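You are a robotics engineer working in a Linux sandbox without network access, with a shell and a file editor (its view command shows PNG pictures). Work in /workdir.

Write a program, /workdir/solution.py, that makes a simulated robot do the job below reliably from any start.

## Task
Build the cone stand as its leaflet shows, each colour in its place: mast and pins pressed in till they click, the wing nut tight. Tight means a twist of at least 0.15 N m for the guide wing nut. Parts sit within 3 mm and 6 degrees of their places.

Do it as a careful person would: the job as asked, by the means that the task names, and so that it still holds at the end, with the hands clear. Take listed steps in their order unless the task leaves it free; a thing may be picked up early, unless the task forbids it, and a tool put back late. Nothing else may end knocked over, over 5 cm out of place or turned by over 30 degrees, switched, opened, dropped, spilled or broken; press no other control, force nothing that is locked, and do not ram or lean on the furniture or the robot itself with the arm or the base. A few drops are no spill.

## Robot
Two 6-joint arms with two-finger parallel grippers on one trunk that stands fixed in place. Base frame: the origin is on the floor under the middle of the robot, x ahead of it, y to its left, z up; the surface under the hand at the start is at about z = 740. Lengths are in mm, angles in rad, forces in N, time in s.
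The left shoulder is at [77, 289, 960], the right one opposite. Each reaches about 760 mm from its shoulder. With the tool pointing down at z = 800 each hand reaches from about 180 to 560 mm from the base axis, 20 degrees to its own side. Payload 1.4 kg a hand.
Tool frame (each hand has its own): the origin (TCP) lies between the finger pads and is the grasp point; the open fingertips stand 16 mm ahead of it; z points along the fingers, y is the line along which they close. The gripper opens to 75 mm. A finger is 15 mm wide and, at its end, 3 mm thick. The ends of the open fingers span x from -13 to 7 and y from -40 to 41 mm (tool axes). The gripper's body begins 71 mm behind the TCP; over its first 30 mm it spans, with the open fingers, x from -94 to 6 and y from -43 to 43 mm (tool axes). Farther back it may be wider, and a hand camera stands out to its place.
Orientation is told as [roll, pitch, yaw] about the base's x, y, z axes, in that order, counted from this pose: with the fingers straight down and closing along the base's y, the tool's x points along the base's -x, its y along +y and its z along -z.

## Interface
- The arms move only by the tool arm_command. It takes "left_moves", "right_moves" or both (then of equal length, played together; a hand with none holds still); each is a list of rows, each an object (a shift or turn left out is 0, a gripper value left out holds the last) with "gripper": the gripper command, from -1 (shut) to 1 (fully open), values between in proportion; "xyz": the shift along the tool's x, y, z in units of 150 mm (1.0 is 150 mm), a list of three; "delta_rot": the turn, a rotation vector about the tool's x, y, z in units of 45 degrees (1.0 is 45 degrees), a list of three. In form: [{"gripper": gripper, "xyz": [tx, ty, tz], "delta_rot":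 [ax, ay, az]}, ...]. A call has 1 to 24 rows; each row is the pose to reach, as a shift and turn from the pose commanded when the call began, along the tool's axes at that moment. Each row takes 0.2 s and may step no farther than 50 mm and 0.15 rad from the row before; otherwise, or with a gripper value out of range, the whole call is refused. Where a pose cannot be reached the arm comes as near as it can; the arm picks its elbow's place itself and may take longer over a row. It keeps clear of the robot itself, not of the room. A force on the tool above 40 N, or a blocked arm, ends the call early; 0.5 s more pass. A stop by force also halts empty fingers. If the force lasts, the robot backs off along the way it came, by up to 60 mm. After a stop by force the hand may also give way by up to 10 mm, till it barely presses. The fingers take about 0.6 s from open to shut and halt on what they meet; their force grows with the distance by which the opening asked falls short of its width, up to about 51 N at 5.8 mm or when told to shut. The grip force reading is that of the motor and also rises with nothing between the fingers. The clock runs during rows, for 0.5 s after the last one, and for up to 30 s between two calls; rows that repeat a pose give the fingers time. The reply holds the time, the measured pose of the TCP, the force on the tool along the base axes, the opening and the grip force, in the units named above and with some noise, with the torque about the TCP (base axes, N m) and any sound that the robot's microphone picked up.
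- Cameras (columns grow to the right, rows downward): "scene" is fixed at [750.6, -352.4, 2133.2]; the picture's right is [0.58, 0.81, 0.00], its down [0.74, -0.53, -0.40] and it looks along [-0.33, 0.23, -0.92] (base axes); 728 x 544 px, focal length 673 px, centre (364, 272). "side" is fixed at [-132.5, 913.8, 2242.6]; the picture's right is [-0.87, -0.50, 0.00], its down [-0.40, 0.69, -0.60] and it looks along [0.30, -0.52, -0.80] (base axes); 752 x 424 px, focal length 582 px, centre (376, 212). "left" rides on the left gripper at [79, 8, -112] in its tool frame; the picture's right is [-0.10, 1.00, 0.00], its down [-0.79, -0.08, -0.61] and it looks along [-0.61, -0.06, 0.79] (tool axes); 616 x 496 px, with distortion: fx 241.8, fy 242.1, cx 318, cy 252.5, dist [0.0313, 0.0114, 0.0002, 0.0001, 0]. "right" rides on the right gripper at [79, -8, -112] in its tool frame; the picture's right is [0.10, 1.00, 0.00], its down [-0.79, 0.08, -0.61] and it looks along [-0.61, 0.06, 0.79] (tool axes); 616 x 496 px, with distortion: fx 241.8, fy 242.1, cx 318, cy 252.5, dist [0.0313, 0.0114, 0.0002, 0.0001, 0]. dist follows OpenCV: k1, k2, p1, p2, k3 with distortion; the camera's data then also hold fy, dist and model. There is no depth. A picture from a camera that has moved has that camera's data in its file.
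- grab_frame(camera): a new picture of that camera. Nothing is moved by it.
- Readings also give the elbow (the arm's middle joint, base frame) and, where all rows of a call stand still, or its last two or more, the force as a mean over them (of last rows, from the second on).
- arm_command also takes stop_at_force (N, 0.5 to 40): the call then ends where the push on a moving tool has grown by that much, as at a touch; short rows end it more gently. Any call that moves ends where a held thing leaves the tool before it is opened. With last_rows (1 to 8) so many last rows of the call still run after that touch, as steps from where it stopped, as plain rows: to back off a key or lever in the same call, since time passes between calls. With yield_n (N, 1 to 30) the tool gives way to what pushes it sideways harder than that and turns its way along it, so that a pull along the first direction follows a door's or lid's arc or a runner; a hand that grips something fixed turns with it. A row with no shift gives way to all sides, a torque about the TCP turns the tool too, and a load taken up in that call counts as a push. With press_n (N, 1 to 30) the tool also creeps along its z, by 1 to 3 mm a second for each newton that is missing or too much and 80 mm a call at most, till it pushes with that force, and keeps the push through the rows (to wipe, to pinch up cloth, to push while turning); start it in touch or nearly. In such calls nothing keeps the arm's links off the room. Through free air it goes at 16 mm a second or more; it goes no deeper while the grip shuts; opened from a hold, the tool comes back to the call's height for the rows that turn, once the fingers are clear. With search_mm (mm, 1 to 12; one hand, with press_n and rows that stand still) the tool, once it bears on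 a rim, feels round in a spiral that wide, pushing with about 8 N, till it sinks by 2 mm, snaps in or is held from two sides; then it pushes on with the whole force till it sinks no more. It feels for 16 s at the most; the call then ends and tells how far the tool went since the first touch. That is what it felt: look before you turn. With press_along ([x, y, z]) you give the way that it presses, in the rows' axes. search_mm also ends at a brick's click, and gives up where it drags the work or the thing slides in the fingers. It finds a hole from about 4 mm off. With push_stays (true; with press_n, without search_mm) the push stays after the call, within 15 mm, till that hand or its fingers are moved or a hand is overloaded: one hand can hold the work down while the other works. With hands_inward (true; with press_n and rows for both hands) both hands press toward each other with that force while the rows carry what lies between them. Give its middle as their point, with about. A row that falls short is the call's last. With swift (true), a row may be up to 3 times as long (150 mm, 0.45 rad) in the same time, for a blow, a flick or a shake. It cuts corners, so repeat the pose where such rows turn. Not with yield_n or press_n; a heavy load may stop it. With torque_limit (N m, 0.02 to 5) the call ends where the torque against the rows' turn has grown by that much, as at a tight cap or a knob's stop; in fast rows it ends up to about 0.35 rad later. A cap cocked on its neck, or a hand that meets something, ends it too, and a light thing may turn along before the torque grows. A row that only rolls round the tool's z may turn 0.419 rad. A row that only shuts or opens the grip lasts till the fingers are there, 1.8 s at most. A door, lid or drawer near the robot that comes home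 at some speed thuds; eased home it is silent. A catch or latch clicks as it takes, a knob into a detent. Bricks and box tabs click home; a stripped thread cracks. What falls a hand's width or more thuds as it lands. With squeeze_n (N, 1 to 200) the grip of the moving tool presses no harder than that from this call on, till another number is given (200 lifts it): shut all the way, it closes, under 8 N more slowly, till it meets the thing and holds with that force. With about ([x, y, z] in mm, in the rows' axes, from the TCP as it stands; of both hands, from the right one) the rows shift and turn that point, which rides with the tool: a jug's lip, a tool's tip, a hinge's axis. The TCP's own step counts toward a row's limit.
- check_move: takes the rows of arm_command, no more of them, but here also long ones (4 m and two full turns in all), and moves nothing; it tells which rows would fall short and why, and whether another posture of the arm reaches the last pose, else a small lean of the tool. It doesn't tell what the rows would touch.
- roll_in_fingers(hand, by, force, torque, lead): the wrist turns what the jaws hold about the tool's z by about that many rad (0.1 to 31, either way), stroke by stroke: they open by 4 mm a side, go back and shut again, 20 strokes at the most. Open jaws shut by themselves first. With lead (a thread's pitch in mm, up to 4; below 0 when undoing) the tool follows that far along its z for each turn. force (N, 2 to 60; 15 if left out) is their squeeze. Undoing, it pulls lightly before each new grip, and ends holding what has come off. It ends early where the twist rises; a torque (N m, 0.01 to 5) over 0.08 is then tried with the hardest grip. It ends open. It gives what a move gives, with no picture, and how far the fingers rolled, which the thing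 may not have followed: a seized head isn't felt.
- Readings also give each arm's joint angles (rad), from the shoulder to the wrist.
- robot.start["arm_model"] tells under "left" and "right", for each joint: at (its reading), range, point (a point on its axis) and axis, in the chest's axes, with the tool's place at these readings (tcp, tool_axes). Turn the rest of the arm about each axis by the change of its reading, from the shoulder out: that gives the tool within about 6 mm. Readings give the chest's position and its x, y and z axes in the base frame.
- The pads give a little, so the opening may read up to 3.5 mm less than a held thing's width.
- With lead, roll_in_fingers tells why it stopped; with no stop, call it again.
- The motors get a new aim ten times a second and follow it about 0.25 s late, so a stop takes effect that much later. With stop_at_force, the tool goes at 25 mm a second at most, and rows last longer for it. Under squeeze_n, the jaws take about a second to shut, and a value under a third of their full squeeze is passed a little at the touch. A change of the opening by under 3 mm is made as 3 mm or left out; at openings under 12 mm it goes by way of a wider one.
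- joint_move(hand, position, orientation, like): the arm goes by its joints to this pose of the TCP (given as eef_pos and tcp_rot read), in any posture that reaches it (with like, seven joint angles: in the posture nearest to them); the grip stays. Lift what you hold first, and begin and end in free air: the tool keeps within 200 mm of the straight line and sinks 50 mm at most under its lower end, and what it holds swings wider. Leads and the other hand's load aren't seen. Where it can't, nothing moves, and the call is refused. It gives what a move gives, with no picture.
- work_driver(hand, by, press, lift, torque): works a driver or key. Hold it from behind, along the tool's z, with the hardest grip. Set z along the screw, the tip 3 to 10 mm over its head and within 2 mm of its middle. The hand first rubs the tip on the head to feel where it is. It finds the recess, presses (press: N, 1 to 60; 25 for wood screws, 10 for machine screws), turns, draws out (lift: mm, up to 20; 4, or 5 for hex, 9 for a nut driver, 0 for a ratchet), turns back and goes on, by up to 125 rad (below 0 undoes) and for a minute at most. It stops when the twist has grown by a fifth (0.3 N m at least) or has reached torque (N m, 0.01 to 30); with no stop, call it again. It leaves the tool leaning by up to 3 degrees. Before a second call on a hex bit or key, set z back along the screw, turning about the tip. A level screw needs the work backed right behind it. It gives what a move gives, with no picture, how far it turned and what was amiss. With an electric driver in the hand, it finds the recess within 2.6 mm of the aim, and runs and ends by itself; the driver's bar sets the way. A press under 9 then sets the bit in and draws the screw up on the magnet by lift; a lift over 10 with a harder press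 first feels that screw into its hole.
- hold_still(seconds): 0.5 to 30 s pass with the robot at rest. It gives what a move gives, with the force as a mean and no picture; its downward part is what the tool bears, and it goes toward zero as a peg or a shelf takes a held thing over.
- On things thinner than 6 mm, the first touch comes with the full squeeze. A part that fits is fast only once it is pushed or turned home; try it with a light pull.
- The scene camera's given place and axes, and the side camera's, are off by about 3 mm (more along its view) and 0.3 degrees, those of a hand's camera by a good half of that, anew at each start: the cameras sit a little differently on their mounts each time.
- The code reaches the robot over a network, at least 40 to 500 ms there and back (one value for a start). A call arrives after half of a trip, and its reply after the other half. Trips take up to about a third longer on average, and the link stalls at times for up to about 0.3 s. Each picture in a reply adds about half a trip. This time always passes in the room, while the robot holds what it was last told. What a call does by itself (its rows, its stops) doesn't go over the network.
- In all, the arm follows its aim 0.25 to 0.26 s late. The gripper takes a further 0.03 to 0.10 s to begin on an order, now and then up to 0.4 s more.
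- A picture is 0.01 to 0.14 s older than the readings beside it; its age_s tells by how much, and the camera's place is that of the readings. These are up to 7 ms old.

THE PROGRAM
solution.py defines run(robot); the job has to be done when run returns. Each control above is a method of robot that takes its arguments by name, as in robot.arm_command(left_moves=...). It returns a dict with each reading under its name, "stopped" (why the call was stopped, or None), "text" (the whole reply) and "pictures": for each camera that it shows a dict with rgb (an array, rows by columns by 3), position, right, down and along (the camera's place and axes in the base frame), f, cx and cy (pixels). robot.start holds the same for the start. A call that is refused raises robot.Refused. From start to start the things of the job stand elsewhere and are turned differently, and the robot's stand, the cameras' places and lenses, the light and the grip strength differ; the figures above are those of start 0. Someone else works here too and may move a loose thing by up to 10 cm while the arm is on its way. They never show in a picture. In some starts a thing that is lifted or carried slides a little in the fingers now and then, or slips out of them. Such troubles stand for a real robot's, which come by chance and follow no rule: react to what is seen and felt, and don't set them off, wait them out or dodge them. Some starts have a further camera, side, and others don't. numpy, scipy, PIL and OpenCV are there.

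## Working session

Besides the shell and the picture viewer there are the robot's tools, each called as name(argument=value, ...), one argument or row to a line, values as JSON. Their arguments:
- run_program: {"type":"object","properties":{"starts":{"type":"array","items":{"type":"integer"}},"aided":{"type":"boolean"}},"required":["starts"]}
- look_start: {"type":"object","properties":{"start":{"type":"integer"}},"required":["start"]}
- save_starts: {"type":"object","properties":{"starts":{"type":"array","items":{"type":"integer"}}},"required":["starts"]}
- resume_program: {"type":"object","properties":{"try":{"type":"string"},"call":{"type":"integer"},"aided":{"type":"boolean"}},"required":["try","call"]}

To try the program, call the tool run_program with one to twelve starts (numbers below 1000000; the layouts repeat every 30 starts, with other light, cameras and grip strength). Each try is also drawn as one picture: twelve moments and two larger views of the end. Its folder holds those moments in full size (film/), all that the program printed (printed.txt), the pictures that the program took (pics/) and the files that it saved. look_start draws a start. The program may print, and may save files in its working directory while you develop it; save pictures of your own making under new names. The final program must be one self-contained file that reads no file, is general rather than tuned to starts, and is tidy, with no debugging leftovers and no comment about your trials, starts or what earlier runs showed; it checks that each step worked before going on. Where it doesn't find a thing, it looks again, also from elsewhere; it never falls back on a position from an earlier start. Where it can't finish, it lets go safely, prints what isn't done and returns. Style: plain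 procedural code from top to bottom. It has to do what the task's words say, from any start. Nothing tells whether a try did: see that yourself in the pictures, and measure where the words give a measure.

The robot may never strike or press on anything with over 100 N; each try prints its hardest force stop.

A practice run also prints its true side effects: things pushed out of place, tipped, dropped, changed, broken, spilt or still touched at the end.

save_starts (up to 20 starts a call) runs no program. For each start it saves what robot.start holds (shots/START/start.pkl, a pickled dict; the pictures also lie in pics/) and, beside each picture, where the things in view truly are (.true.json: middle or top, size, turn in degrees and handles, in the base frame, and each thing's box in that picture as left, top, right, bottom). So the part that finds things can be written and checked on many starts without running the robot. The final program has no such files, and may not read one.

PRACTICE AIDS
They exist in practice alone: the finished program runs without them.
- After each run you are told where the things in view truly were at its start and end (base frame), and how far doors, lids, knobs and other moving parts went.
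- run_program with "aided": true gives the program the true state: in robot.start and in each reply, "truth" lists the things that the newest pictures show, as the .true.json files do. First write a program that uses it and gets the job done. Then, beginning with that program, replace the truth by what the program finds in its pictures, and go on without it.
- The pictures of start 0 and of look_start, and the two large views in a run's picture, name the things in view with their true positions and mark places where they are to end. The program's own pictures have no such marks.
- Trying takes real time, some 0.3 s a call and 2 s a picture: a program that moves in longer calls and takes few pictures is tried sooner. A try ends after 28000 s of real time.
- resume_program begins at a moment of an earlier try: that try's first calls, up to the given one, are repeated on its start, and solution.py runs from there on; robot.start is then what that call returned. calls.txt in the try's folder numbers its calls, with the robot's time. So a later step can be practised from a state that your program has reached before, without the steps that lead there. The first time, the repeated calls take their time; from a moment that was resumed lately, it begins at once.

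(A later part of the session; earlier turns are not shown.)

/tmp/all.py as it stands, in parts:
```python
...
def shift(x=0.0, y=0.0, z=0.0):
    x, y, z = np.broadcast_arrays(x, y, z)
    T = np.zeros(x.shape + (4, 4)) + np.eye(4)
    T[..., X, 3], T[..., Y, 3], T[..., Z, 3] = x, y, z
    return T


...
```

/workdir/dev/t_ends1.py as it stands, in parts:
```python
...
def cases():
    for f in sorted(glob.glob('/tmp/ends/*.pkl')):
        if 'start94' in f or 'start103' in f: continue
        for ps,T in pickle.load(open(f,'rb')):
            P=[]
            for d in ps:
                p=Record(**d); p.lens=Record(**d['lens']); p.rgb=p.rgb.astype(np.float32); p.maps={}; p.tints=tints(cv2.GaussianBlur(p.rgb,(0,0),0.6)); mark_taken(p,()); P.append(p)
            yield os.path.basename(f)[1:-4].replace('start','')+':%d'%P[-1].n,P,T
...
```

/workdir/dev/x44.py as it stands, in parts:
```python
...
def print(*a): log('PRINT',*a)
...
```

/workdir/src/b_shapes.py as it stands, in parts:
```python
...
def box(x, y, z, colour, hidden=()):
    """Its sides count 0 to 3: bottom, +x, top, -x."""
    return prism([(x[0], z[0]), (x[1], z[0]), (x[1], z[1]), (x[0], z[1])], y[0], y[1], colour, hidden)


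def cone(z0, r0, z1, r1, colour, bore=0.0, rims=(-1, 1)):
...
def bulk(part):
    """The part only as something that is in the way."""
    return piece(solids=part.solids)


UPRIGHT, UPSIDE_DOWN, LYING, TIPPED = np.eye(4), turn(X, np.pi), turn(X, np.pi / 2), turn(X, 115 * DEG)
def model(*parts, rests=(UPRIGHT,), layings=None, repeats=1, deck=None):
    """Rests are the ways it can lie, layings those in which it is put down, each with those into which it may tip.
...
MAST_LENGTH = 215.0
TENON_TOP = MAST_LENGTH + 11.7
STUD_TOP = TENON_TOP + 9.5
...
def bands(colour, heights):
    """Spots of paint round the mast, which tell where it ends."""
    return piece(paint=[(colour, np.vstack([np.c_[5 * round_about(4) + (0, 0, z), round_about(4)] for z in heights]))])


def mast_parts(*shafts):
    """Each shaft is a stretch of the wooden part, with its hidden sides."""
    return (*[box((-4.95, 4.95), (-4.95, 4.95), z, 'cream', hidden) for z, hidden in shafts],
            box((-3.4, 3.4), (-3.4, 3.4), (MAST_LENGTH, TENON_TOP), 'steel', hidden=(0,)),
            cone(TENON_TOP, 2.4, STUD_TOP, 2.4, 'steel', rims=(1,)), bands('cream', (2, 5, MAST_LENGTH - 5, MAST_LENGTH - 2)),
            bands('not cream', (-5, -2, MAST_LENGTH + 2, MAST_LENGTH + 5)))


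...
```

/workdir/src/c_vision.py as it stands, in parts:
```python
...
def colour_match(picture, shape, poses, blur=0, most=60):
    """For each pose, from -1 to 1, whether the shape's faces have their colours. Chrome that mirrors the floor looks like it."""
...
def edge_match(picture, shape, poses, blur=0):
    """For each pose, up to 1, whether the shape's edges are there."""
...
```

```bash
cd /workdir; cat > /tmp/a6.py <<'E'
import sys; sys.argv=sys.argv[:1]; exec(open('/workdir/dev/t_ends1.py').read())
tip=model(box((-3.4, 3.4), (-3.4, 3.4), (MAST_LENGTH, TENON_TOP), 'steel', hidden=(0,)),cone(TENON_TOP, 2.4, STUD_TOP, 2.4, 'steel', rims=(1,)))
foot=model(bulk(box((-4, 4), (-4, 4), (0, 6), 'cream')),bands('cream',(1,3,6)),bands('not cream',(-1,-3,-6)))
FL=shift(z=MAST_LENGTH)@UPSIDE_DOWN
for name,P,T in cases():
    ch=np.vstack([way@shift(z=np.arange(-160,161)) for way in (UPRIGHT,FL)])
    s0=np.max([colour_match(p,foot,T@ch) for p in P],0); s0=s0+s0[::-1]
    e=np.max([edge_match(p,tip,T@ch) for p in P],0)
    s=s0+e; k=s.argmax(); a=s[k]; s[max(k-10,0):k+11]=0; s[::-1][max(k-10,0):k+11]=0
    print(name[3:],'@%d %.1f %.1f t %.2f %.2f'%(k-160,s0[k],s0[s.argmax()],e[k],e[::-1][k]),'*'*int(abs(k-160)>4),end=' | ')
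E
OMP_NUM_THREADS=1 python3 /tmp/a6.py | sed 's/0\././g'
```

```text
101:24 @0 1.4 1.0 t .04 .00  | 102:29 @0 1.5 .9 t .55 .00  | 105:31 @1 1.7 .4 t .30 .00  | 106:25 @-1 1.6 .5 t .30 .00  | 106:31 @0 1.7 .5 t .37 .00  | 109:26 @0 1.6 1.0 t .41 .02  | 111:24 @1 1.6 .4 t .15 .01  | 111:29 @0 1.6 .3 t .46 .02  | 114:28 @0 1.6 .5 t .42 .00  | 117:26 @-1 1.4 .5 t .03 .00  | 117:32 @0 1.4 .4 t .31 .00  | 117:39 @0 1.6 .5 t .43 .03  | 119:25 @0 1.4 .4 t .37 .00  | 119:31 @1 1.8 .0 t .27 .00  | 99:26 @0 1.6 1.0 t .50 .01  | 1:27 @1 1.7 .5 t .32 .00  | 1:32 @0 1.8 .9 t .41 .00  | 117:26 @0 1.3 .7 t .46 .00  | 117:32 @1 1.3 .4 t .27 .00  | 1:25 @0 1.6 .4 t .51 .00  | 1:30 @0 1.7 .9 t .33 .00  | 31:26 @0 1.5 .6 t .50 .00  | 31:31 @0 1.5 .9 t .31 .00  | 121:26 @0 1.3 .8 t .54 .00  | 121:32 @1 1.7 .8 t .31 .00  | 123:28 @0 1.7 1.0 t .34 .02  | 124:26 @1 1.8 1.0 t .22 .04  | 126:26 @1 1.8 .8 t .15 .00  | 126:30 @1 1.7 .6 t .24 .00  | 128:26 @0 1.8 .5 t .20 .11  | 128:31 @0 1.7 .4 t .41 .02  | 130:26 @1 1.6 .7 t .25 .01  | 131:23 @-129 1.1 .9 t .02 .00 * | 134:26 @0 1.5 .5 t .47 .00  | 142:29 @0 1.7 .9 t .33 .00  | 147:31 @1 1.6 .2 t .24 .00  | 149:27 @0 1.7 .5 t .29 .00  | 149:35 @0 1.6 .2 t .47 .00  | 124:25 @0 1.8 1.0 t .27 .07  | 131:24 @0 1.7 .9 t .26 -.01  | 131:29 @1 1.6 1.0 t .23 .00  | 134:27 @1 1.5 .5 t .35 .00  | 145:25 @0 1.3 1.0 t .15 .02  | 145:29 @1 1.3 .9 t .21 .00  | 145:38 @322 1.5 .5 t .05 .02 * | 145:45 @0 1.7 1.0 t .06 .00  | 147:31 @0 1.5 .2 t .35 .00  | 149:25 @0 1.8 .6 t .33 .00  | 149:31 @0 1.6 .1 t .50 .00  | 
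```

```bash
cd /workdir && wc -l src/*.py && cat src/e_survey.py
```

```text
   163 src/a_geometry.py
   256 src/b_shapes.py
   734 src/c_vision.py
   305 src/d_motion.py
   256 src/e_survey.py
   228 src/f_grasp.py
   522 src/g_job.py
   215 src/h_nut.py
    52 src/i_run.py
  2731 total


# ---------------------------------------------------------------- finding everything

FAN = np.arange(-12, 13, 3) * DEG
ENOUGH = {'table': -1, 'leaflet': -1, 'rack': 0.25, 'nut': 0.35, 'dish': 0.6, 'white': 0.55, 'base': 0.65}
LOOSE = ('guide', 'mast') + ('holder',) * 3 + ('dish',) * 3 + CONE_COLOURS + ('collar',)


def middle_of(thing):
    return apply(pose(thing), thing.model.middle[None])[0]


def level_axes(thing):
    """The base's axes at the thing's middle, counted in the thing's frame."""
    return inverse(pose(thing)) @ shift(*middle_of(thing))


def find(thing, pictures, centre, radius, well=0.4, **options):
    """Searches for the thing and, if it is seen well enough, takes its pose into the filter."""
    thing.local = None
    guesses = search(thing, pictures, np.array(centre, float), radius, **options)
    guesses = [guess for guess in guesses if guess[0] > max(ENOUGH.get(thing.kind, 0.5), guesses[0][0] - 0.1)]

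    def quality(guess):
        put_seen(thing, *guess[1:], pictures[-1].camera)
        return fit(pictures[-1:], [thing], trial=True).get(thing, (0.5, 0))[0]

    rated = [(guess, quality(guess)) for guess in guesses]
    rated = [(guess[0] + 0.5 * fits, guess) for guess, fits in rated if fits > well or thing.model.deck]
    thing.local, thing.misses = None, 0
    if rated:
        put_seen(thing, *max(rated, key=lambda entry: entry[0])[1][1:], pictures[-1].camera)
        fit(pictures[-1:], [thing])
    return bool(rated)


def find_missing(pictures):
    """Searches the pictures for everything whose place is not known."""
    middle = pose(world.base)[:3, 3]
    for thing in world.things:
        if thing.local is None and thing.kind in ('board', 'rack'):
            find(thing, pictures, middle + ((-60, -290, 0) if thing.kind == 'board' else (-160, 0, 0)), 100, yaws=FAN)
            if thing.local is not None and thing.kind == 'board':
                stock_board(thing)
        elif thing.local is None and thing.kind in LOOSE:
            find(thing, pictures, middle + (60, -20, 0), (330, 480), rests=thing.model.rests[:1])


def put_on_perch(thing):
    """Takes the thing to be on the peg, or in the seat, where it was left."""
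    put(thing, thing.perch.local, doubt((1.2, 1.2, 0.5), 0.7), thing.perch.parent)
    attach(thing, None)


def stock_board(board):
    """Pins, pads and washer have their places on the board."""
    for kind, x, spread, z in (('pin', 135, 68, 22), ('pad', -30, 72, 17), ('washer', -110, 0, 17)):
        for y in {-spread, 0, spread}:
            thing = add_thing(kind)
            thing.perch = Record(parent=board, local=shift(x, y, z))
            put_on_perch(thing)


def first_look():
    """Finds what a picture from above shows."""
    world.base = add_thing('base')
    for _ in range(4):
        pictures = photograph('scene')
        if find(world.base, pictures, (500, 0), (170, 230), yaws=FAN):
            break
    else:
        raise Trouble('the base is not to be seen')
    middle = pose(world.base)[:3, 3]
    table = add_thing('table')
    find(table, pictures, middle + (165, -215, 0), 48, yaws=[0.0])
    add_thing('neighbours', np.eye(4), parent=table)
    find(add_thing('leaflet'), pictures, middle + (250, 0, 0), (70, 90), yaws=FAN)
    for kind in ('board', 'rack', 'nut') + LOOSE:
        add_thing(kind)
    find_missing(pictures)


def relocate(thing):
    """Moves a large thing, with what stands on it, to where a picture from above shows it clearly better."""
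    scene, now = photograph('scene'), pose(thing)
    yaws = np.arctan2(now[Y, X], now[X, X]) + 2 * FAN if thing.model.deck else None
    guesses = search(thing, scene, middle_of(thing), 110, thing.model.rests[:1], yaws)
    thing.misses *= not thing.model.deck
    log('RELOCATE', thing.kind, guesses and guesses[0][0], match(scene, thing.model, now[None]))
    if guesses and guesses[0][0] > max(match(scene, thing.model, now[None])[0] + 0.1, 0 if thing.model.deck else 0.55):
        put_seen(thing, *guesses[0][1:], scene[0].camera)
        fit(scene, [thing])
        for other in known():
            if other.perch and other.perch.parent is thing:
                put_on_perch(other)


def review(pictures):
    """Fits the pictures, and counts how often in a row a thing has not shown where it should. Returns what was seen."""
    verdicts = fit(pictures)
    for thing, (quality, amount) in verdicts.items():
        if amount < 15 or thing.kind == 'finger' or thing.parent is not None:
            continue
        thing.misses = (thing.misses + (quality < 0.4)) * (quality < 0.55)
        if quality < 0.55:
            loosen(thing, doubt((1, 1, 0), (0, 0, 50 / thing.model.radius)), level_axes(thing))
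        if thing.misses > 1 if thing.model.deck else thing.kind in CONE_COLOURS and not thing.built and quality < 0.3:
            relocate(thing)
    return {thing for thing, (quality, amount) in verdicts.items() if quality > 0.45 and amount > 8}


def look_from_near(point, distance, unlike=(), steep=1.0):
    """Like look_at, with the nearer hand or else with the other one."""
    for hand in sorted(SIDE, key=lambda hand: -SIDE[hand] * point[Y]):
        make_way(world.arms[hand])
        picture = look_at(world.arms[hand], point, distance, unlike, steep)
        if picture:
            return picture
    return None


def good_distance(thing):
    return np.clip(95 + 2 * thing.model.radius, 135, 270)


def look_closely(thing, unlike=()):
    """Fits the thing's pose to a close picture from aslant. Returns that picture, and whether the thing shows well in it."""
    picture = look_from_near(middle_of(thing), good_distance(thing), unlike, steep=0.8)
    if not picture:
        return None, False
    fit([picture], [other for other in known() if other is not thing])
    home_in(thing, [picture], doubt(1.2, min(8, 200 / thing.model.radius)), shift(*thing.model.middle))
    quality, amount = fit([picture], [thing]).get(thing, (0, 0))
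    return picture, quality > 0.6 and amount > 50 if thing.kind == 'nut' else quality > 0.5 and amount > 35


def examine(thing, point, radius):
    """Searches for a small thing from close above. A second picture, from the side, confirms it and tells how it leans."""
    thing.local = None
    picture = look_from_near(point, max(good_distance(thing) + 15, 2.2 * radius), steep=0.85 if thing.model.middle[Z] > 20 else 1)
    if picture:
        review([picture])
    for well in (0.4, 0.62):
        if not (picture and find(thing, [picture], point, radius, well, seeds=10)):
            break
        loosen(thing, doubt(0.5, min(5, 120 / thing.model.radius)), shift(*thing.model.middle))
        point, radius = middle_of(thing), 30
        picture, there = look_closely(thing, [picture.direction])
        if there:
            return True
    thing.local = None
    return False


def hunt(thing, everywhere):
    """Finds a lost thing: on its perch, at the likeliest spots in a picture from above, or else by going over the table."""
    log('HUNT', thing.kind)
    if thing.local is not None:
        thing.last_seen = middle_of(thing)
    thing.misses = 0
    if thing.perch:
        put_on_perch(thing)
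        picture, there = look_closely(thing)
        if there and look_closely(thing, [picture.direction])[1]:
            return True
    thing.local = None
    for arm in world.arms.values():
        fold(arm, PARKED[0])
    scene = photograph('scene')
    review(scene)
    middle = pose(world.base)[:3, 3]
    centre, radius = (middle + (0, -260, 0), (330, 260)) if thing.last_seen is None else (thing.last_seen, 160)
    area = (middle + (60, -20, 0), (330, 480)) if everywhere and thing.kind != 'nut' else (centre, radius)
    if thing.kind in LOOSE and find(thing, scene, *area, seeds=12) and look_closely(thing)[1]:
        return True
    thing.local, spots = None, []
    for _, T, _ in search(thing, scene, *area, rests=thing.model.rests[:2], seeds=25):
        spot = apply(T, thing.model.middle[None])[0]
        if len(spots) < 3 and all(np.linalg.norm(spot - other) > 60 for other in spots):
            spots.append(spot)
    sweep = apply(pose(*known('table')), np.array([(x, -y, 0) for x in range(70, 521, 150) for y in range(62, 813, 150)]))
    sweep = sweep[np.argsort(np.linalg.norm(sweep - centre, axis=1))][:None if everywhere else 1]
    found = any(examine(thing, *where) for where in [(spot, 35) for spot in spots] + [(spot, 90) for spot in sweep])
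    thing.perch = None if found else thing.perch
    return found


def match_ends(mast, pictures):
    """The mast's sides tell neither where it ends nor which way it points, so its ends are matched.
    Returns whether they show clearly where they were thought to be."""
    changes = np.vstack([way @ shift(z=np.arange(-70, 71)) for way in (UPRIGHT, shift(z=MAST_LENGTH) @ UPSIDE_DOWN)])
    for picture in pictures:
        mark_taken(picture, ())
    scores = match(pictures, MODELS['mast ends'], pose(mast) @ changes)
    log('ENDS', *['%.2f@%d' % (s.max(), s.argmax() - 70) for s in scores.reshape(2, -1)])
    attach(mast, None, changes[scores.argmax()])
    loosen(mast, doubt((0, 0, 1), 0))
    this_way, other_way = scores.reshape(2, -1).max(1)
    return this_way > max(0.27, other_way + 0.07) and abs(changes[scores.argmax(), Z, 3]) < 5


def check_mast(mast):
    """Looks at both ends of the mast from close by, if need be from several sides.
    If they never show, the guide's bar may have been taken for the mast, so both are looked for anew."""
    directions = []
    for count in range(4):
        pictures = []
        for end in apply(pose(mast), np.outer((-8, MAST_LENGTH + 8), (0, 0, 1))):
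            picture = look_from_near(end, 160, directions[-4:] if count > 1 else ())
            if picture:
                review([picture])
                pictures.append(picture)
        if pictures and match_ends(mast, pictures):
            return
        directions += [picture.direction for picture in pictures]
    if world.variety < 1:
        for guide in known('guide'):
            guide.last_seen, guide.local, guide.misses = middle_of(guide), None, 2
        lose(mast, 'does not show its ends')


def take_stock(kind):
    """Finds again whatever is no longer where it was. Returns the parts of this kind that are at hand."""
    review(photograph('scene'))
    for thing in world.things:
        if thing.misses > 1 and not thing.built and not thing.caught:
            hunt(thing, everywhere=False)
    parts = [thing for thing in world.things if thing.kind == kind and not thing.built]
    if all(part.local is None for part in parts) and not any(hunt(part, everywhere=True) for part in parts[:1]):
        raise Trouble(f'no {kind} is to be seen')
    if kind == 'mast' and not parts[0].perch:
        check_mast(parts[0])
    return [part for part in parts if part.caught] or [part for part in parts if part.local is not None]


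def survey():
    """Folds the arms away, finds the things from above and lets each hand's camera learn its arm's errors."""
    for arm in world.arms.values():
        start = true_joints(arm, arm.q)
        folded = np.r_[start[0], PARKED[1:]]
        play(arm, np.vstack([between(arm, start, folded, 36, 0.11), between(arm, folded, PARKED, 36, 0.11)]))
    first_look()
    middle = pose(world.base)[:3, 3]
    for hand, arm in world.arms.items():
        make_way(arm)
        directions = []
        for offset, distance in (((-20, 130, 0), 360), ((60, 240, 0), 280), ((-120, 100, 0), 260)):
            picture = look_at(arm, middle + np.array(offset) * (1, SIDE[hand], 1), distance, directions)
            if picture:
                directions.append(picture.direction)
                review([picture])
                find_missing([picture])
    for thing in world.things:
        if thing.local is None and thing.kind in LOOSE:
            thing.misses = 2
```

```bash
cd /workdir && cat src/b_shapes.py && cat /tmp/a6.py
```

```text
# ---------------------------------------------------------------- shapes
# An edge sample is (point, step along the edge, normal of one face, normal of the other face).
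# A solid is convex: rows of (outward normal, offset), with its corner points beside it.

def line(a, b, normal, other_normal):
    count = int(np.clip(np.linalg.norm(b - a) / 1.5, 3, 50))
    points = a + np.outer((np.arange(count) + 0.5) / count, b - a)
    return np.hstack([points, np.tile(np.r_[(b - a) / count, normal, other_normal], (count, 1))])


def round_about(count):
    angles = np.arange(count) * 2 * np.pi / count
    return np.c_[np.cos(angles), np.sin(angles), 0 * angles]


def circle(radius, z, facing, outward, slope=0.0):
    out = round_about(int(np.clip(4 * radius, 16, 72)))
    along = np.cross((0, 0, 1), out) * 2 * np.pi * radius / len(out)
    return np.hstack([radius * out + (0, 0, z), along, 0 * out + (0, 0, facing), unit(outward * out + (0, 0, slope))])


def piece(edges=(), solids=(), cones=(), paint=()):
    """Paint is a list of (colour, points on the surface with their normals)."""
    return Record(edges=list(edges), solids=list(solids), cones=list(cones), paint=list(paint))


def prism(outline, y0, y1, colour, hidden=()):
    """An anticlockwise convex outline in (x, z), drawn out along y. Sides listed as hidden have no edges."""
    corners = np.insert(np.array(outline, float), 1, 0, axis=1)
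    following = np.roll(corners, -1, 0)
    normals = unit(np.cross((0, 1, 0), following - corners))
    near, far, across = np.array([0, y0, 0.0]), np.array([0, y1, 0.0]), np.array([0, 1.0, 0])
    edges, spots = [], []
    for i, (a, b) in enumerate(zip(corners, following)):
        if i in hidden:
            continue
        edges += [line(a + near, b + near, normals[i], -across), line(a + far, b + far, normals[i], across)]
        if (i - 1) % len(corners) not in hidden:
            edges.append(line(a + near, a + far, normals[i], normals[i - 1]))
        for u in shares(np.linalg.norm(b - a)):
            spots += [np.r_[a + u * (b - a) + near + v * (far - near), normals[i]] for v in shares(y1 - y0)]
        for u in shares(np.linalg.norm(b - a)):
            inner = 0.6 * (a + u * (b - a)) + 0.4 * corners.mean(0)
            spots += [np.r_[inner + near, -across], np.r_[inner + far, across]]
    planes = np.vstack([np.c_[normals, np.sum(normals * corners, 1)], [0, 1, 0, y1], [0, -1, 0, -y0]])
    return piece(edges, [(planes, np.vstack([corners + near, corners + far]))], paint=[(colour, np.array(spots))])


def shares(length):
    count = int(np.clip(np.sqrt(length / 3), 1, 8))
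    return (np.arange(count) + 0.5) / count


def box(x, y, z, colour, hidden=()):
    """Its sides count 0 to 3: bottom, +x, top, -x."""
    return prism([(x[0], z[0]), (x[1], z[0]), (x[1], z[1]), (x[0], z[1])], y[0], y[1], colour, hidden)


def cone(z0, r0, z1, r1, colour, bore=0.0, rims=(-1, 1)):
    slope = (r0 - r1) / (z1 - z0)
    out = round_about(12)
    normals = unit(out + (0, 0, slope))
    planes = np.vstack([np.c_[normals, np.sum(normals * (0.98 * r0 * out + (0, 0, z0)), 1)], [0, 0, 1, z1], [0, 0, -1, -z0]])
    ends = [(z, r, facing) for z, r, facing in ((z0, r0, -1), (z1, r1, 1)) if facing in rims]
    spots = [np.c_[(r0 + u * (r1 - r0)) * out + (0, 0, z0 + u * (z1 - z0)), normals] for u in shares(z1 - z0)]
    spots += [np.c_[(bore + u * (r - bore)) * out + (0, 0, z), 0 * out + (0, 0, facing)]
              for z, r, facing in ends if r - bore > 2 for u in shares(r - bore)]
    return piece([circle(r, z, facing, 1, slope) for z, r, facing in ends],
                 [(planes, np.vstack([r0 * out + (0, 0, z0), r1 * out + (0, 0, z1)]))], [(z0, r0, z1, r1)],
                 [(colour, np.vstack(spots))])


def round_hole(radius, z, facing=1):
    return piece([circle(radius, z, facing, 0, facing)])


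def square_hole(half, z, facing=1):
    corners = np.array([(half, half, z), (-half, half, z), (-half, -half, z), (half, -half, z)])
    return piece([line(corners[i - 1], corners[i], (0, 0, facing), (0, 0, facing)) for i in range(4)])


def moved(T, part):
    R = T[:3, :3].T
    edges = [np.hstack([apply(T, e[:, :3]), e[:, 3:6] @ R, e[:, 6:9] @ R, e[:, 9:] @ R]) for e in part.edges]
    solids = [(np.c_[p[:, :3] @ R, p[:, 3] + p[:, :3] @ R @ T[:3, 3]], apply(T, c)) for p, c in part.solids]
    return piece(edges, solids, paint=[(colour, np.c_[apply(T, s[:, :3]), s[:, 3:] @ R]) for colour, s in part.paint])


def bulk(part):
    """The part only as something that is in the way."""
    return piece(solids=part.solids)


UPRIGHT, UPSIDE_DOWN, LYING, TIPPED = np.eye(4), turn(X, np.pi), turn(X, np.pi / 2), turn(X, 115 * DEG)


def model(*parts, rests=(UPRIGHT,), layings=None, repeats=1, deck=None):
    """Rests are the ways it can lie, layings those in which it is put down, each with those into which it may tip.
    It looks the same so many times in a turn (0: always). Things may lie on its deck."""
    solids = [solid for part in parts for solid in part.solids]
    corners = np.vstack([c for _, c in solids])
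    paint = {}
    for colour, spots in (entry for part in parts for entry in part.paint):
        buried = np.any([(spots[:, :3] @ p[:, :3].T - p[:, 3] + spots[:, 3:] @ p[:, :3].T * 0.3).max(1) < 0 for p, _ in solids], 0)
        paint[colour] = np.vstack([paint.get(colour, np.zeros((0, 6))), spots[~buried]])
    edges = np.vstack([np.zeros((0, 12))] + [e for part in parts for e in part.edges])
    cones = np.array([c for part in parts for c in part.cones]).reshape(-1, 4)
    skin = [corners, edges[::3, :3]]
    skin += [(r0 + u * (r1 - r0)) * round_about(8) + (0, 0, z0 + u * (z1 - z0))
             for z0, r0, z1, r1 in cones for u in np.arange(8, z1 - z0, 8) / (z1 - z0)]
    skin = np.vstack(skin)
    skin = skin[np.sort(np.unique(np.round(skin / 5), axis=0, return_index=True)[1])]
    middle = (corners.min(0) + corners.max(0)) / 2
    return Record(edges=edges, cones=cones, paint=paint, solids=solids, skin=skin, middle=middle,
                  planes=np.vstack([p for p, _ in solids]), firsts=np.cumsum([0] + [len(p) for p, _ in solids[:-1]]),
                  radius=np.linalg.norm(corners - middle, axis=1).max(), rests=rests, repeats=repeats, deck=deck,
                  layings=layings or [rests[:1]])


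PIN_PLACES = (95.0, 0.0, -95.0)
CONE_COLOURS = ('gold', 'blue', 'white')
SOCKET = (75.0, 0.0, 45.0)
MAST_LENGTH = 215.0
TENON_TOP = MAST_LENGTH + 11.7
STUD_TOP = TENON_TOP + 9.5
PIN_TOP = 86.0
WING = [(5.5, 1.8), (17.4, 8.2), (17.3, 17.0), (14.0, 18.4), (10.0, 16.5), (5.5, 4.0)]
FINGER_BACK = [(6, 3.3, 15.5), (6, 7.3, -11), (6, 21.0, -45)]
FINGER_EDGE = [(-3, 0.3, 15.5), (-22, 1.0, -4), (-45, 2.0, -28)]


def spool(colour):
    rests = UPRIGHT, turn(X, 95.7 * DEG)
    return model(cone(20, 30.8, 98, 22.55, colour, rims=()), cone(11, 30.5, 20, 30.8, colour, bore=29, rims=(-1,)),
                 cone(98, 22.55, 109, 19, colour, bore=16, rims=(1,)), cone(109, 15.5, 115, 15.25, 'cream', bore=13, rims=(1,)),
                 round_hole(11.8, 115), bulk(cone(0, 27, 11, 27, 'cream')), rests=rests, layings=[[rest] for rest in rests], repeats=0)


def bands(colour, heights):
    """Spots of paint round the mast, which tell where it ends."""
    return piece(paint=[(colour, np.vstack([np.c_[5 * round_about(4) + (0, 0, z), round_about(4)] for z in heights]))])


def mast_parts(*shafts):
    """Each shaft is a stretch of the wooden part, with its hidden sides."""
    return (*[box((-4.95, 4.95), (-4.95, 4.95), z, 'cream', hidden) for z, hidden in shafts],
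            box((-3.4, 3.4), (-3.4, 3.4), (MAST_LENGTH, TENON_TOP), 'steel', hidden=(0,)),
            cone(TENON_TOP, 2.4, STUD_TOP, 2.4, 'steel', rims=(1,)), bands('cream', (2, 5, MAST_LENGTH - 5, MAST_LENGTH - 2)),
            bands('not cream', (-5, -2, MAST_LENGTH + 2, MAST_LENGTH + 5)))


def felt_pad(squashed=1.0):
    """In the fingers the pad is oval."""
    ring = [cone(0, 27.7, 6, 27.7, 'red', bore=9.85), round_hole(9.85, 6), round_hole(9.85, 0, -1)]
    return model(*[moved(np.diag([1, squashed, 1, 1]), part) if squashed < 1 else part for part in ring], repeats=0)


def halo(half_x, half_y, z):
    """Spots round a metal part that are not of it, so that the edge of something larger is not taken for it."""
    ring = round_about(16) * (half_x, half_y, 0) + (0, 0, z)
    return piece(paint=[('not steel', np.vstack([np.c_[ring, 0 * ring + (0, 0, facing)] for facing in (1, -1)]))])


def finger():
    edges = [line(np.array(a, float), np.array(b, float), (1, 0, 0), (0, 0, -1))
             for track in (FINGER_BACK, FINGER_EDGE, [FINGER_BACK[0], FINGER_EDGE[0]]) for a, b in zip(track, track[1:])]
    return model(piece(edges), bulk(box((0, 1), (2, 3), (0, 1), 'black')))


def table():
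    """Counted from its near left corner."""
    corner, up = np.zeros(3), (0, 0, 1)
    spots = [(u, -9, 0, *up) for u in np.arange(20, 800, 40)] + [(9, -u, 0, *up) for u in np.arange(20, 800, 40)]
    return model(piece([line(corner, np.array(end), up, up) for end in ((830.0, 0, 0), (0, -830.0, 0))], paint=[('table', np.array(spots))]),
                 bulk(box((0, 830), (-1300, 0), (-30, 0), 'table')))


MODELS = {
    'table': table(),
    'leaflet': model(prism([(0, 0), (3, -2), (161, 256), (158, 258)], -205, 205, 'paper'),
                     bulk(prism([(0, 0), (190, 0), (150, 240)], -212, 212, 'paper'))),
    'board': model(box((-150, 150), (-105, 105), (0, 8), 'wood'), box((120, 150), (-100, 100), (8, 22), 'wood', hidden=(0,)),
                   *[bulk(moved(shift(-30, y), cone(8, 8, 23, 8, 'wood'))) for y in (-72, 0, 72)],
                   bulk(moved(shift(-110), cone(8, 4, 22, 3, 'wood'))), deck=(150, 105, 8)),
    'rack': model(*[box((-57, 57), (y - 5, y + 5), (0, 12), 'wood') for y in (-75, 0, 75)],
                  *[box((37, 49), y, (0, 12), 'wood') for y in ((-70, -5), (5, 70))], deck=(57, 80, 12)),
    'base': model(box((-40, 40), (-145, 145), (0, 20), 'base'), box((40, 100), (-40, 40), (0, 10), 'base', hidden=(3,)),
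                  box((63, 87), (-12, 12), (10, 45), 'base'), moved(shift(75), square_hole(5.2, 45)),
                  *[moved(shift(0, y), round_hole(3.1, 20)) for y in PIN_PLACES], deck=(40, 145, 20)),
    'mast': model(*mast_parts(((0, MAST_LENGTH), ())), rests=(LYING,), repeats=4),
    'mast ends': model(*mast_parts(((0, 18), (2,)), ((MAST_LENGTH - 8, MAST_LENGTH), (0,)))),
    'collar': model(box((-13, 13), (-13, 13), (0, 14), 'black'), square_hole(5.5, 14), square_hole(5.5, 0, -1),
                    rests=(UPRIGHT, LYING), layings=[[UPRIGHT], [LYING]], repeats=4),
    'pin': model(cone(0, 9, 8, 9, 'steel', bore=3), cone(8, 2.9, PIN_TOP - 1, 2.9, 'steel', rims=(1,)),
                 bulk(cone(-12, 2.9, 0, 2.9, 'steel')), rests=(turn(X, 94 * DEG),), repeats=0),
    'dish': model(round_hole(43, 9), cone(4, 8.7, 16, 8.7, 'cream', bore=3.2, rims=(1,)), round_hole(3.2, 16),
                  piece(paint=cone(0, 36, 4, 36, 'cream', bore=9).paint), bulk(cone(0, 36, 4, 39, 'cream')),
                  *[bulk(moved(turn(Z, a), box((37, 42), (-17, 17), (4, 9), 'cream'))) for a in np.arange(8) * np.pi / 4],
                  rests=(UPRIGHT, turn(X, 170 * DEG)), repeats=0),
    'pad': felt_pad(), 'held pad': felt_pad(0.945),
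    'holder': model(cone(0, 22.5, 45.5, 17.5, 'green', bore=3.4, rims=(-1,)), cone(45.5, 17.5, 50, 14.1, 'green', bore=3.4, rims=(1,)),
                    round_hole(3.4, 50), round_hole(3.4, 0, -1),
                    rests=(UPRIGHT, turn(X, 97 * DEG), UPSIDE_DOWN), layings=[[UPRIGHT], [turn(X, 97 * DEG)]], repeats=0),
    'gold': spool('gold'), 'blue': spool('blue'), 'white': spool('white'),
    'guide': model(box((-82, -68), (-108, 108), (0, 8), 'cream'), box((-68, -10), (-6, 6), (0, 8), 'cream', hidden=(1, 3)),
                   box((-10, 10), (-10, 10), (0, 12), 'cream'), square_hole(3.65, 12), square_hole(3.65, 0, -1),
                   *[moved(shift(-75, y), round_hole(4.7, 8)) for y in PIN_PLACES]),
    'washer': model(cone(0, 9, 2, 9, 'brass', bore=3, rims=(1,)), round_hole(3, 2), repeats=0),
    'nut': model(cone(0, 7.1, 8.2, 7.1, 'chrome', bore=3.1), round_hole(3.1, 0, -1), round_hole(3.1, 8.2),
                 *[moved(turn(Z, a), prism(WING, -2.25, 2.25, 'chrome', hidden=(5,))) for a in (0, np.pi)],
                 halo(23, 15, 0), moved(shift(z=10) @ LYING, halo(24, 17, 0)), repeats=2,
                 layings=[[UPRIGHT], [LYING, TIPPED]],
                 rests=(LYING, UPRIGHT, TIPPED, UPSIDE_DOWN, *LYING @ turn(Z, np.array([-16, -8, 8, 16]) * DEG))),
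    'finger': finger(),
    'trunk': model(bulk(box((-80, 160), (-427, 427), (795, 856), 'black')), bulk(box((-90, -5), (-42, 42), (850, 1900), 'black'))),
    'neighbours': model(bulk(box((20, 900), (12, 400), (0, 295), 'paper'))),
}


# ---------------------------------------------------------------- the arms as balls (x, y, z, radius)

def row_of_balls(a, b, radius, count):
    return np.c_[np.linspace(a, b, count), np.full(count, radius)]


def finger_balls():
    rows = []
    for z, radius in ((14.3, 1.7), (10, 2), (5, 2.4), (-1, 2.8), (-8, 3.3), (-16, 4.3), (-26, 6), (-38, 8), (-52, 10)):
        far = np.interp(z, (-48, -40, -28, 16), (-90, -60, -45, -3)) + radius
        y = np.interp(z, (-48, -11, 16), (22.5, 7.4, 3.4)) - radius
        rows.append(row_of_balls((6 - radius, y, z), (far, y, z), radius, int(np.ceil((6 - far) / (2.4 * radius)))))
    return np.vstack(rows)


FINGER_BALLS = finger_balls()
HAND_BALLS = np.vstack([row_of_balls((-82, y, -75), (-6, y, -75), 14, 5) for y in (-30, -10, 10, 30)]
                       + [row_of_balls((-44, 0, -105), (-44, 0, -185), 34, 4), [(-84, 0, -98, 22)],
                          row_of_balls((-5, -4, -122), (62, -7, -122), 8, 7), row_of_balls((82, -18, -122), (82, 2, -122), 17, 3)])
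COLUMN = np.array([(-9.0, 0, -90), (-9, 0, -45), (20, 0, 0)])
LINK_BALLS = {1: row_of_balls((0, 0, 60), (0, 0, 264), 44, 5),
              2: np.vstack([[(-30, 0, 10, 52)], row_of_balls((-60, 0, 50), (-60, 0, 200), 44, 4), [(-60, 0, 245, 52)]]),
              3: np.array([(-35, 0, 35, 42), (-55, 0, 74, 38), (-82, 0, 74, 38)], float)}


def hand_balls(hand, opening):
    """The fingers, then the rest of the hand, in the tool's frame."""
    one = FINGER_BALLS + (0, opening / 2, 0, 0)
    return np.vstack([one, one * (1, -1, 1, 1), HAND_BALLS * (1, -SIDE[hand], 1, 1)])


def arm_balls(frames):
    """Centres and radii of the balls that stand for the links."""
    return (np.concatenate([apply(frames[link], balls[:, :3]) for link, balls in LINK_BALLS.items()], -2),
            np.concatenate([balls[:, 3] for balls in LINK_BALLS.values()]))
import sys; sys.argv=sys.argv[:1]; exec(open('/workdir/dev/t_ends1.py').read())
tip=model(box((-3.4, 3.4), (-3.4, 3.4), (MAST_LENGTH, TENON_TOP), 'steel', hidden=(0,)),cone(TENON_TOP, 2.4, STUD_TOP, 2.4, 'steel', rims=(1,)))
foot=model(bulk(box((-4, 4), (-4, 4), (0, 6), 'cream')),bands('cream',(1,3,6)),bands('not cream',(-1,-3,-6)))
FL=shift(z=MAST_LENGTH)@UPSIDE_DOWN
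for name,P,T in cases():
    ch=np.vstack([way@shift(z=np.arange(-160,161)) for way in (UPRIGHT,FL)])
    s0=np.max([colour_match(p,foot,T@ch) for p in P],0); s0=s0+s0[::-1]
    e=np.max([edge_match(p,tip,T@ch) for p in P],0)
    s=s0+e; k=s.argmax(); a=s[k]; s[max(k-10,0):k+11]=0; s[::-1][max(k-10,0):k+11]=0
    print(name[3:],'@%d %.1f %.1f t %.2f %.2f'%(k-160,s0[k],s0[s.argmax()],e[k],e[::-1][k]),'*'*int(abs(k-160)>4),end=' | ')
```

```bash
cd /workdir && cat dev/t_ends1.py && grep -n "def colour_match" -A32 src/c_vision.py && grep -n "def edge_match" -A22 src/c_vision.py && grep -n "^def match" -A14 src/c_vision.py; grep -n "^def mark_taken" -A25 src/c_vision.py
```

```text
import sys; sys.path.insert(0,'/workdir/dev'); import rp
import glob
def cases():
    for f in sorted(glob.glob('/tmp/ends/*.pkl')):
        if 'start94' in f or 'start103' in f: continue
        for ps,T in pickle.load(open(f,'rb')):
            P=[]
            for d in ps:
                p=Record(**d); p.lens=Record(**d['lens']); p.rgb=p.rgb.astype(np.float32); p.maps={}; p.tints=tints(cv2.GaussianBlur(p.rgb,(0,0),0.6)); mark_taken(p,()); P.append(p)
            yield os.path.basename(f)[1:-4].replace('start','')+':%d'%P[-1].n,P,T
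if len(sys.argv)>1 and sys.argv[1]=='show':
    tiles=[]
    for name,P,T in cases():
        row=[]
        for z in (0,222):
            e=apply(T,np.array([[0,0,z]])); p=min(P,key=lambda p:np.linalg.norm(p.pose[:3,3]-e[0]))
            px=project(p,apply(inverse(p.pose),e))[0]
            row.append(cv2.getRectSubPix(p.rgb.clip(0,255).astype(np.uint8),(100,70),tuple(map(float,np.clip(px,0,490)if 0 else px)))[::-1,::-1,::-1])
        c=np.hstack(row+[np.zeros((70,4,3),np.uint8)]).copy(); cv2.putText(c,name,(2,10),0,.35,(0,255,255)); tiles.append(c)
    tiles+=[0*tiles[0]]*(-len(tiles)%7)
    cv2.imwrite('/tmp/s.png',np.vstack([np.hstack(tiles[i:i+7]) for i in range(0,len(tiles),7)]))
383:def colour_match(picture, shape, poses, blur=0, most=60):
384-    """For each pose, from -1 to 1, whether the shape's faces have their colours. Chrome that mirrors the floor looks like it."""
385-    views = inverse(picture.pose) @ poses
386-    eyes = inverse(views)[:, None, :3, 3]
387-    total, weight = 0, 1e-6
388-    for colour, spots in shape.paint.items():
389-        spots = spots[::1 + len(spots) // most]
390-        sight = unit(eyes - spots[:, :3])
391-        facing = np.sum(sight * spots[:, 3:], -1)
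392-        rising = np.sum((2 * facing[..., None] * spots[:, 3:] - sight) * poses[:, None, Z, :3], -1)
393-        facing = np.clip(facing, 0, 0.6) * (np.clip(0.5 + 3 * rising, -0.3, 1) if colour == 'chrome' else 1)
394-        points = apply(views, spots[:, :3])
395-        pixels = project(picture, points)
396-        counts = facing * in_sight(picture, points, pixels) * ~read_at(picture.taken, pixels)
397-        total = total + np.sum(counts * (2 * read_at(likeness(picture, colour, blur), pixels) - 1), 1)
398-        weight = weight + abs(facing).sum(1)
399-    return total / weight
400-
401-
402-def edge_match(picture, shape, poses, blur=0):
403-    """For each pose, up to 1, whether the shape's edges are there."""
404-    views = inverse(picture.pose) @ poses
405-    samples, facing = outline(shape, inverse(views)[:, :3, 3], 1 + len(shape.edges) // 160)
406-    points = apply(views, samples[..., :3])
407-    pixels = project(picture, points)
408-    along = project(picture, apply(views, samples[..., :3] + samples[..., 3:])) - pixels
409-    length = np.linalg.norm(along, axis=-1) + 1e-6
410-    edge = read_at(grain(picture, blur), pixels)
411-    agrees = (edge[..., 0] * (along[..., 1] ** 2 - along[..., 0] ** 2) - 2 * edge[..., 1] * along[..., 0] * along[..., 1])
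412-    weight = facing * np.sqrt(length)
413-    counts = weight * in_sight(picture, points, pixels) * ~read_at(picture.taken, pixels)
414-    return np.sum(counts * np.clip(agrees / length ** 2, -0.3, 1), 1) / (weight.sum(1) + 1e-6)
415-
402:def edge_match(picture, shape, poses, blur=0):
403-    """For each pose, up to 1, whether the shape's edges are there."""
404-    views = inverse(picture.pose) @ poses
405-    samples, facing = outline(shape, inverse(views)[:, :3, 3], 1 + len(shape.edges) // 160)
406-    points = apply(views, samples[..., :3])
407-    pixels = project(picture, points)
408-    along = project(picture, apply(views, samples[..., :3] + samples[..., 3:])) - pixels
409-    length = np.linalg.norm(along, axis=-1) + 1e-6
410-    edge = read_at(grain(picture, blur), pixels)
411-    agrees = (edge[..., 0] * (along[..., 1] ** 2 - along[..., 0] ** 2) - 2 * edge[..., 1] * along[..., 0] * along[..., 1])
412-    weight = facing * np.sqrt(length)
413-    counts = weight * in_sight(picture, points, pixels) * ~read_at(picture.taken, pixels)
414-    return np.sum(counts * np.clip(agrees / length ** 2, -0.3, 1), 1) / (weight.sum(1) + 1e-6)
415-
416-
417-def mark_taken(picture, things):
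418-    """Marks the pixels that these things account for. A deck stays free but for its edges."""
419-    taken = np.zeros(picture.depth.shape, np.uint8)
420-    for thing in things:
421-        view = inverse(picture.pose) @ pose(thing)
422-        if thing.model.deck:
423-            samples, facing = outline(thing.model, inverse(view)[:3, 3])
424-            ends = apply(view, samples[facing, None, :3] + samples[facing, None, 3:] * np.array([[-0.5], [0.5]]))
442:def match(pictures, shape, poses, spread=0.0):
443-    scores = 0
444-    for picture in pictures:
445-        blur = blur_for(picture, poses[0, :3, 3], spread)
446-        scores += in_lots(lambda lot: 0.5 * colour_match(picture, shape, lot, blur // 2) + edge_match(picture, shape, lot, blur), poses)
447-    return scores / len(pictures)
448-
449-
450-def climb(score, spread, rounds=6, count=120):
451-    """The step, drawn ever more narrowly from this spread (a matrix), that scores best."""
452-    best = np.zeros(len(spread))
453-    for scale in np.geomspace(1, 0.06, rounds):
454-        steps = best + scale * world.random.normal(size=(count, spread.shape[1])) @ spread.T
455-        steps[0] = best
456-        scores = score(steps, scale)
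417:def mark_taken(picture, things):
418-    """Marks the pixels that these things account for. A deck stays free but for its edges."""
419-    taken = np.zeros(picture.depth.shape, np.uint8)
420-    for thing in things:
421-        view = inverse(picture.pose) @ pose(thing)
422-        if thing.model.deck:
423-            samples, facing = outline(thing.model, inverse(view)[:3, 3])
424-            ends = apply(view, samples[facing, None, :3] + samples[facing, None, 3:] * np.array([[-0.5], [0.5]]))
425-            cv2.polylines(taken, project(picture, ends[ends[:, 0, Z] > 20]).round().astype(np.int32), False, 1, 2)
426-        margin = 8 * (thing.kind in ROUGH if picture.name == 'scene' else thing.kind == 'trunk')
427-        for _, corners in thing.model.solids[bool(thing.model.deck):]:
428-            points = apply(view, corners + margin * np.sign(corners - corners.mean(0)))
429-            if points[:, Z].min() > 20:
430-                hull = cv2.convexHull(project(picture, points).round().astype(np.int32))
431-                cv2.fillConvexPoly(taken, hull, 1)
432-                cv2.polylines(taken, [hull], True, 1, 2)
433-    picture.taken = taken > 0
434-
435-
436-def blur_for(picture, place, spread):
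437-    """The blur that suits a search with this spread in mm."""
438-    pixels = spread * picture.lens.f[0] / np.linalg.norm(place - picture.pose[:3, 3])
439-    return (0, 1, 2, 4, 8)[np.searchsorted((1.2, 2.5, 5, 10), pixels)]
440-
441-
442-def match(pictures, shape, poses, spread=0.0):
```

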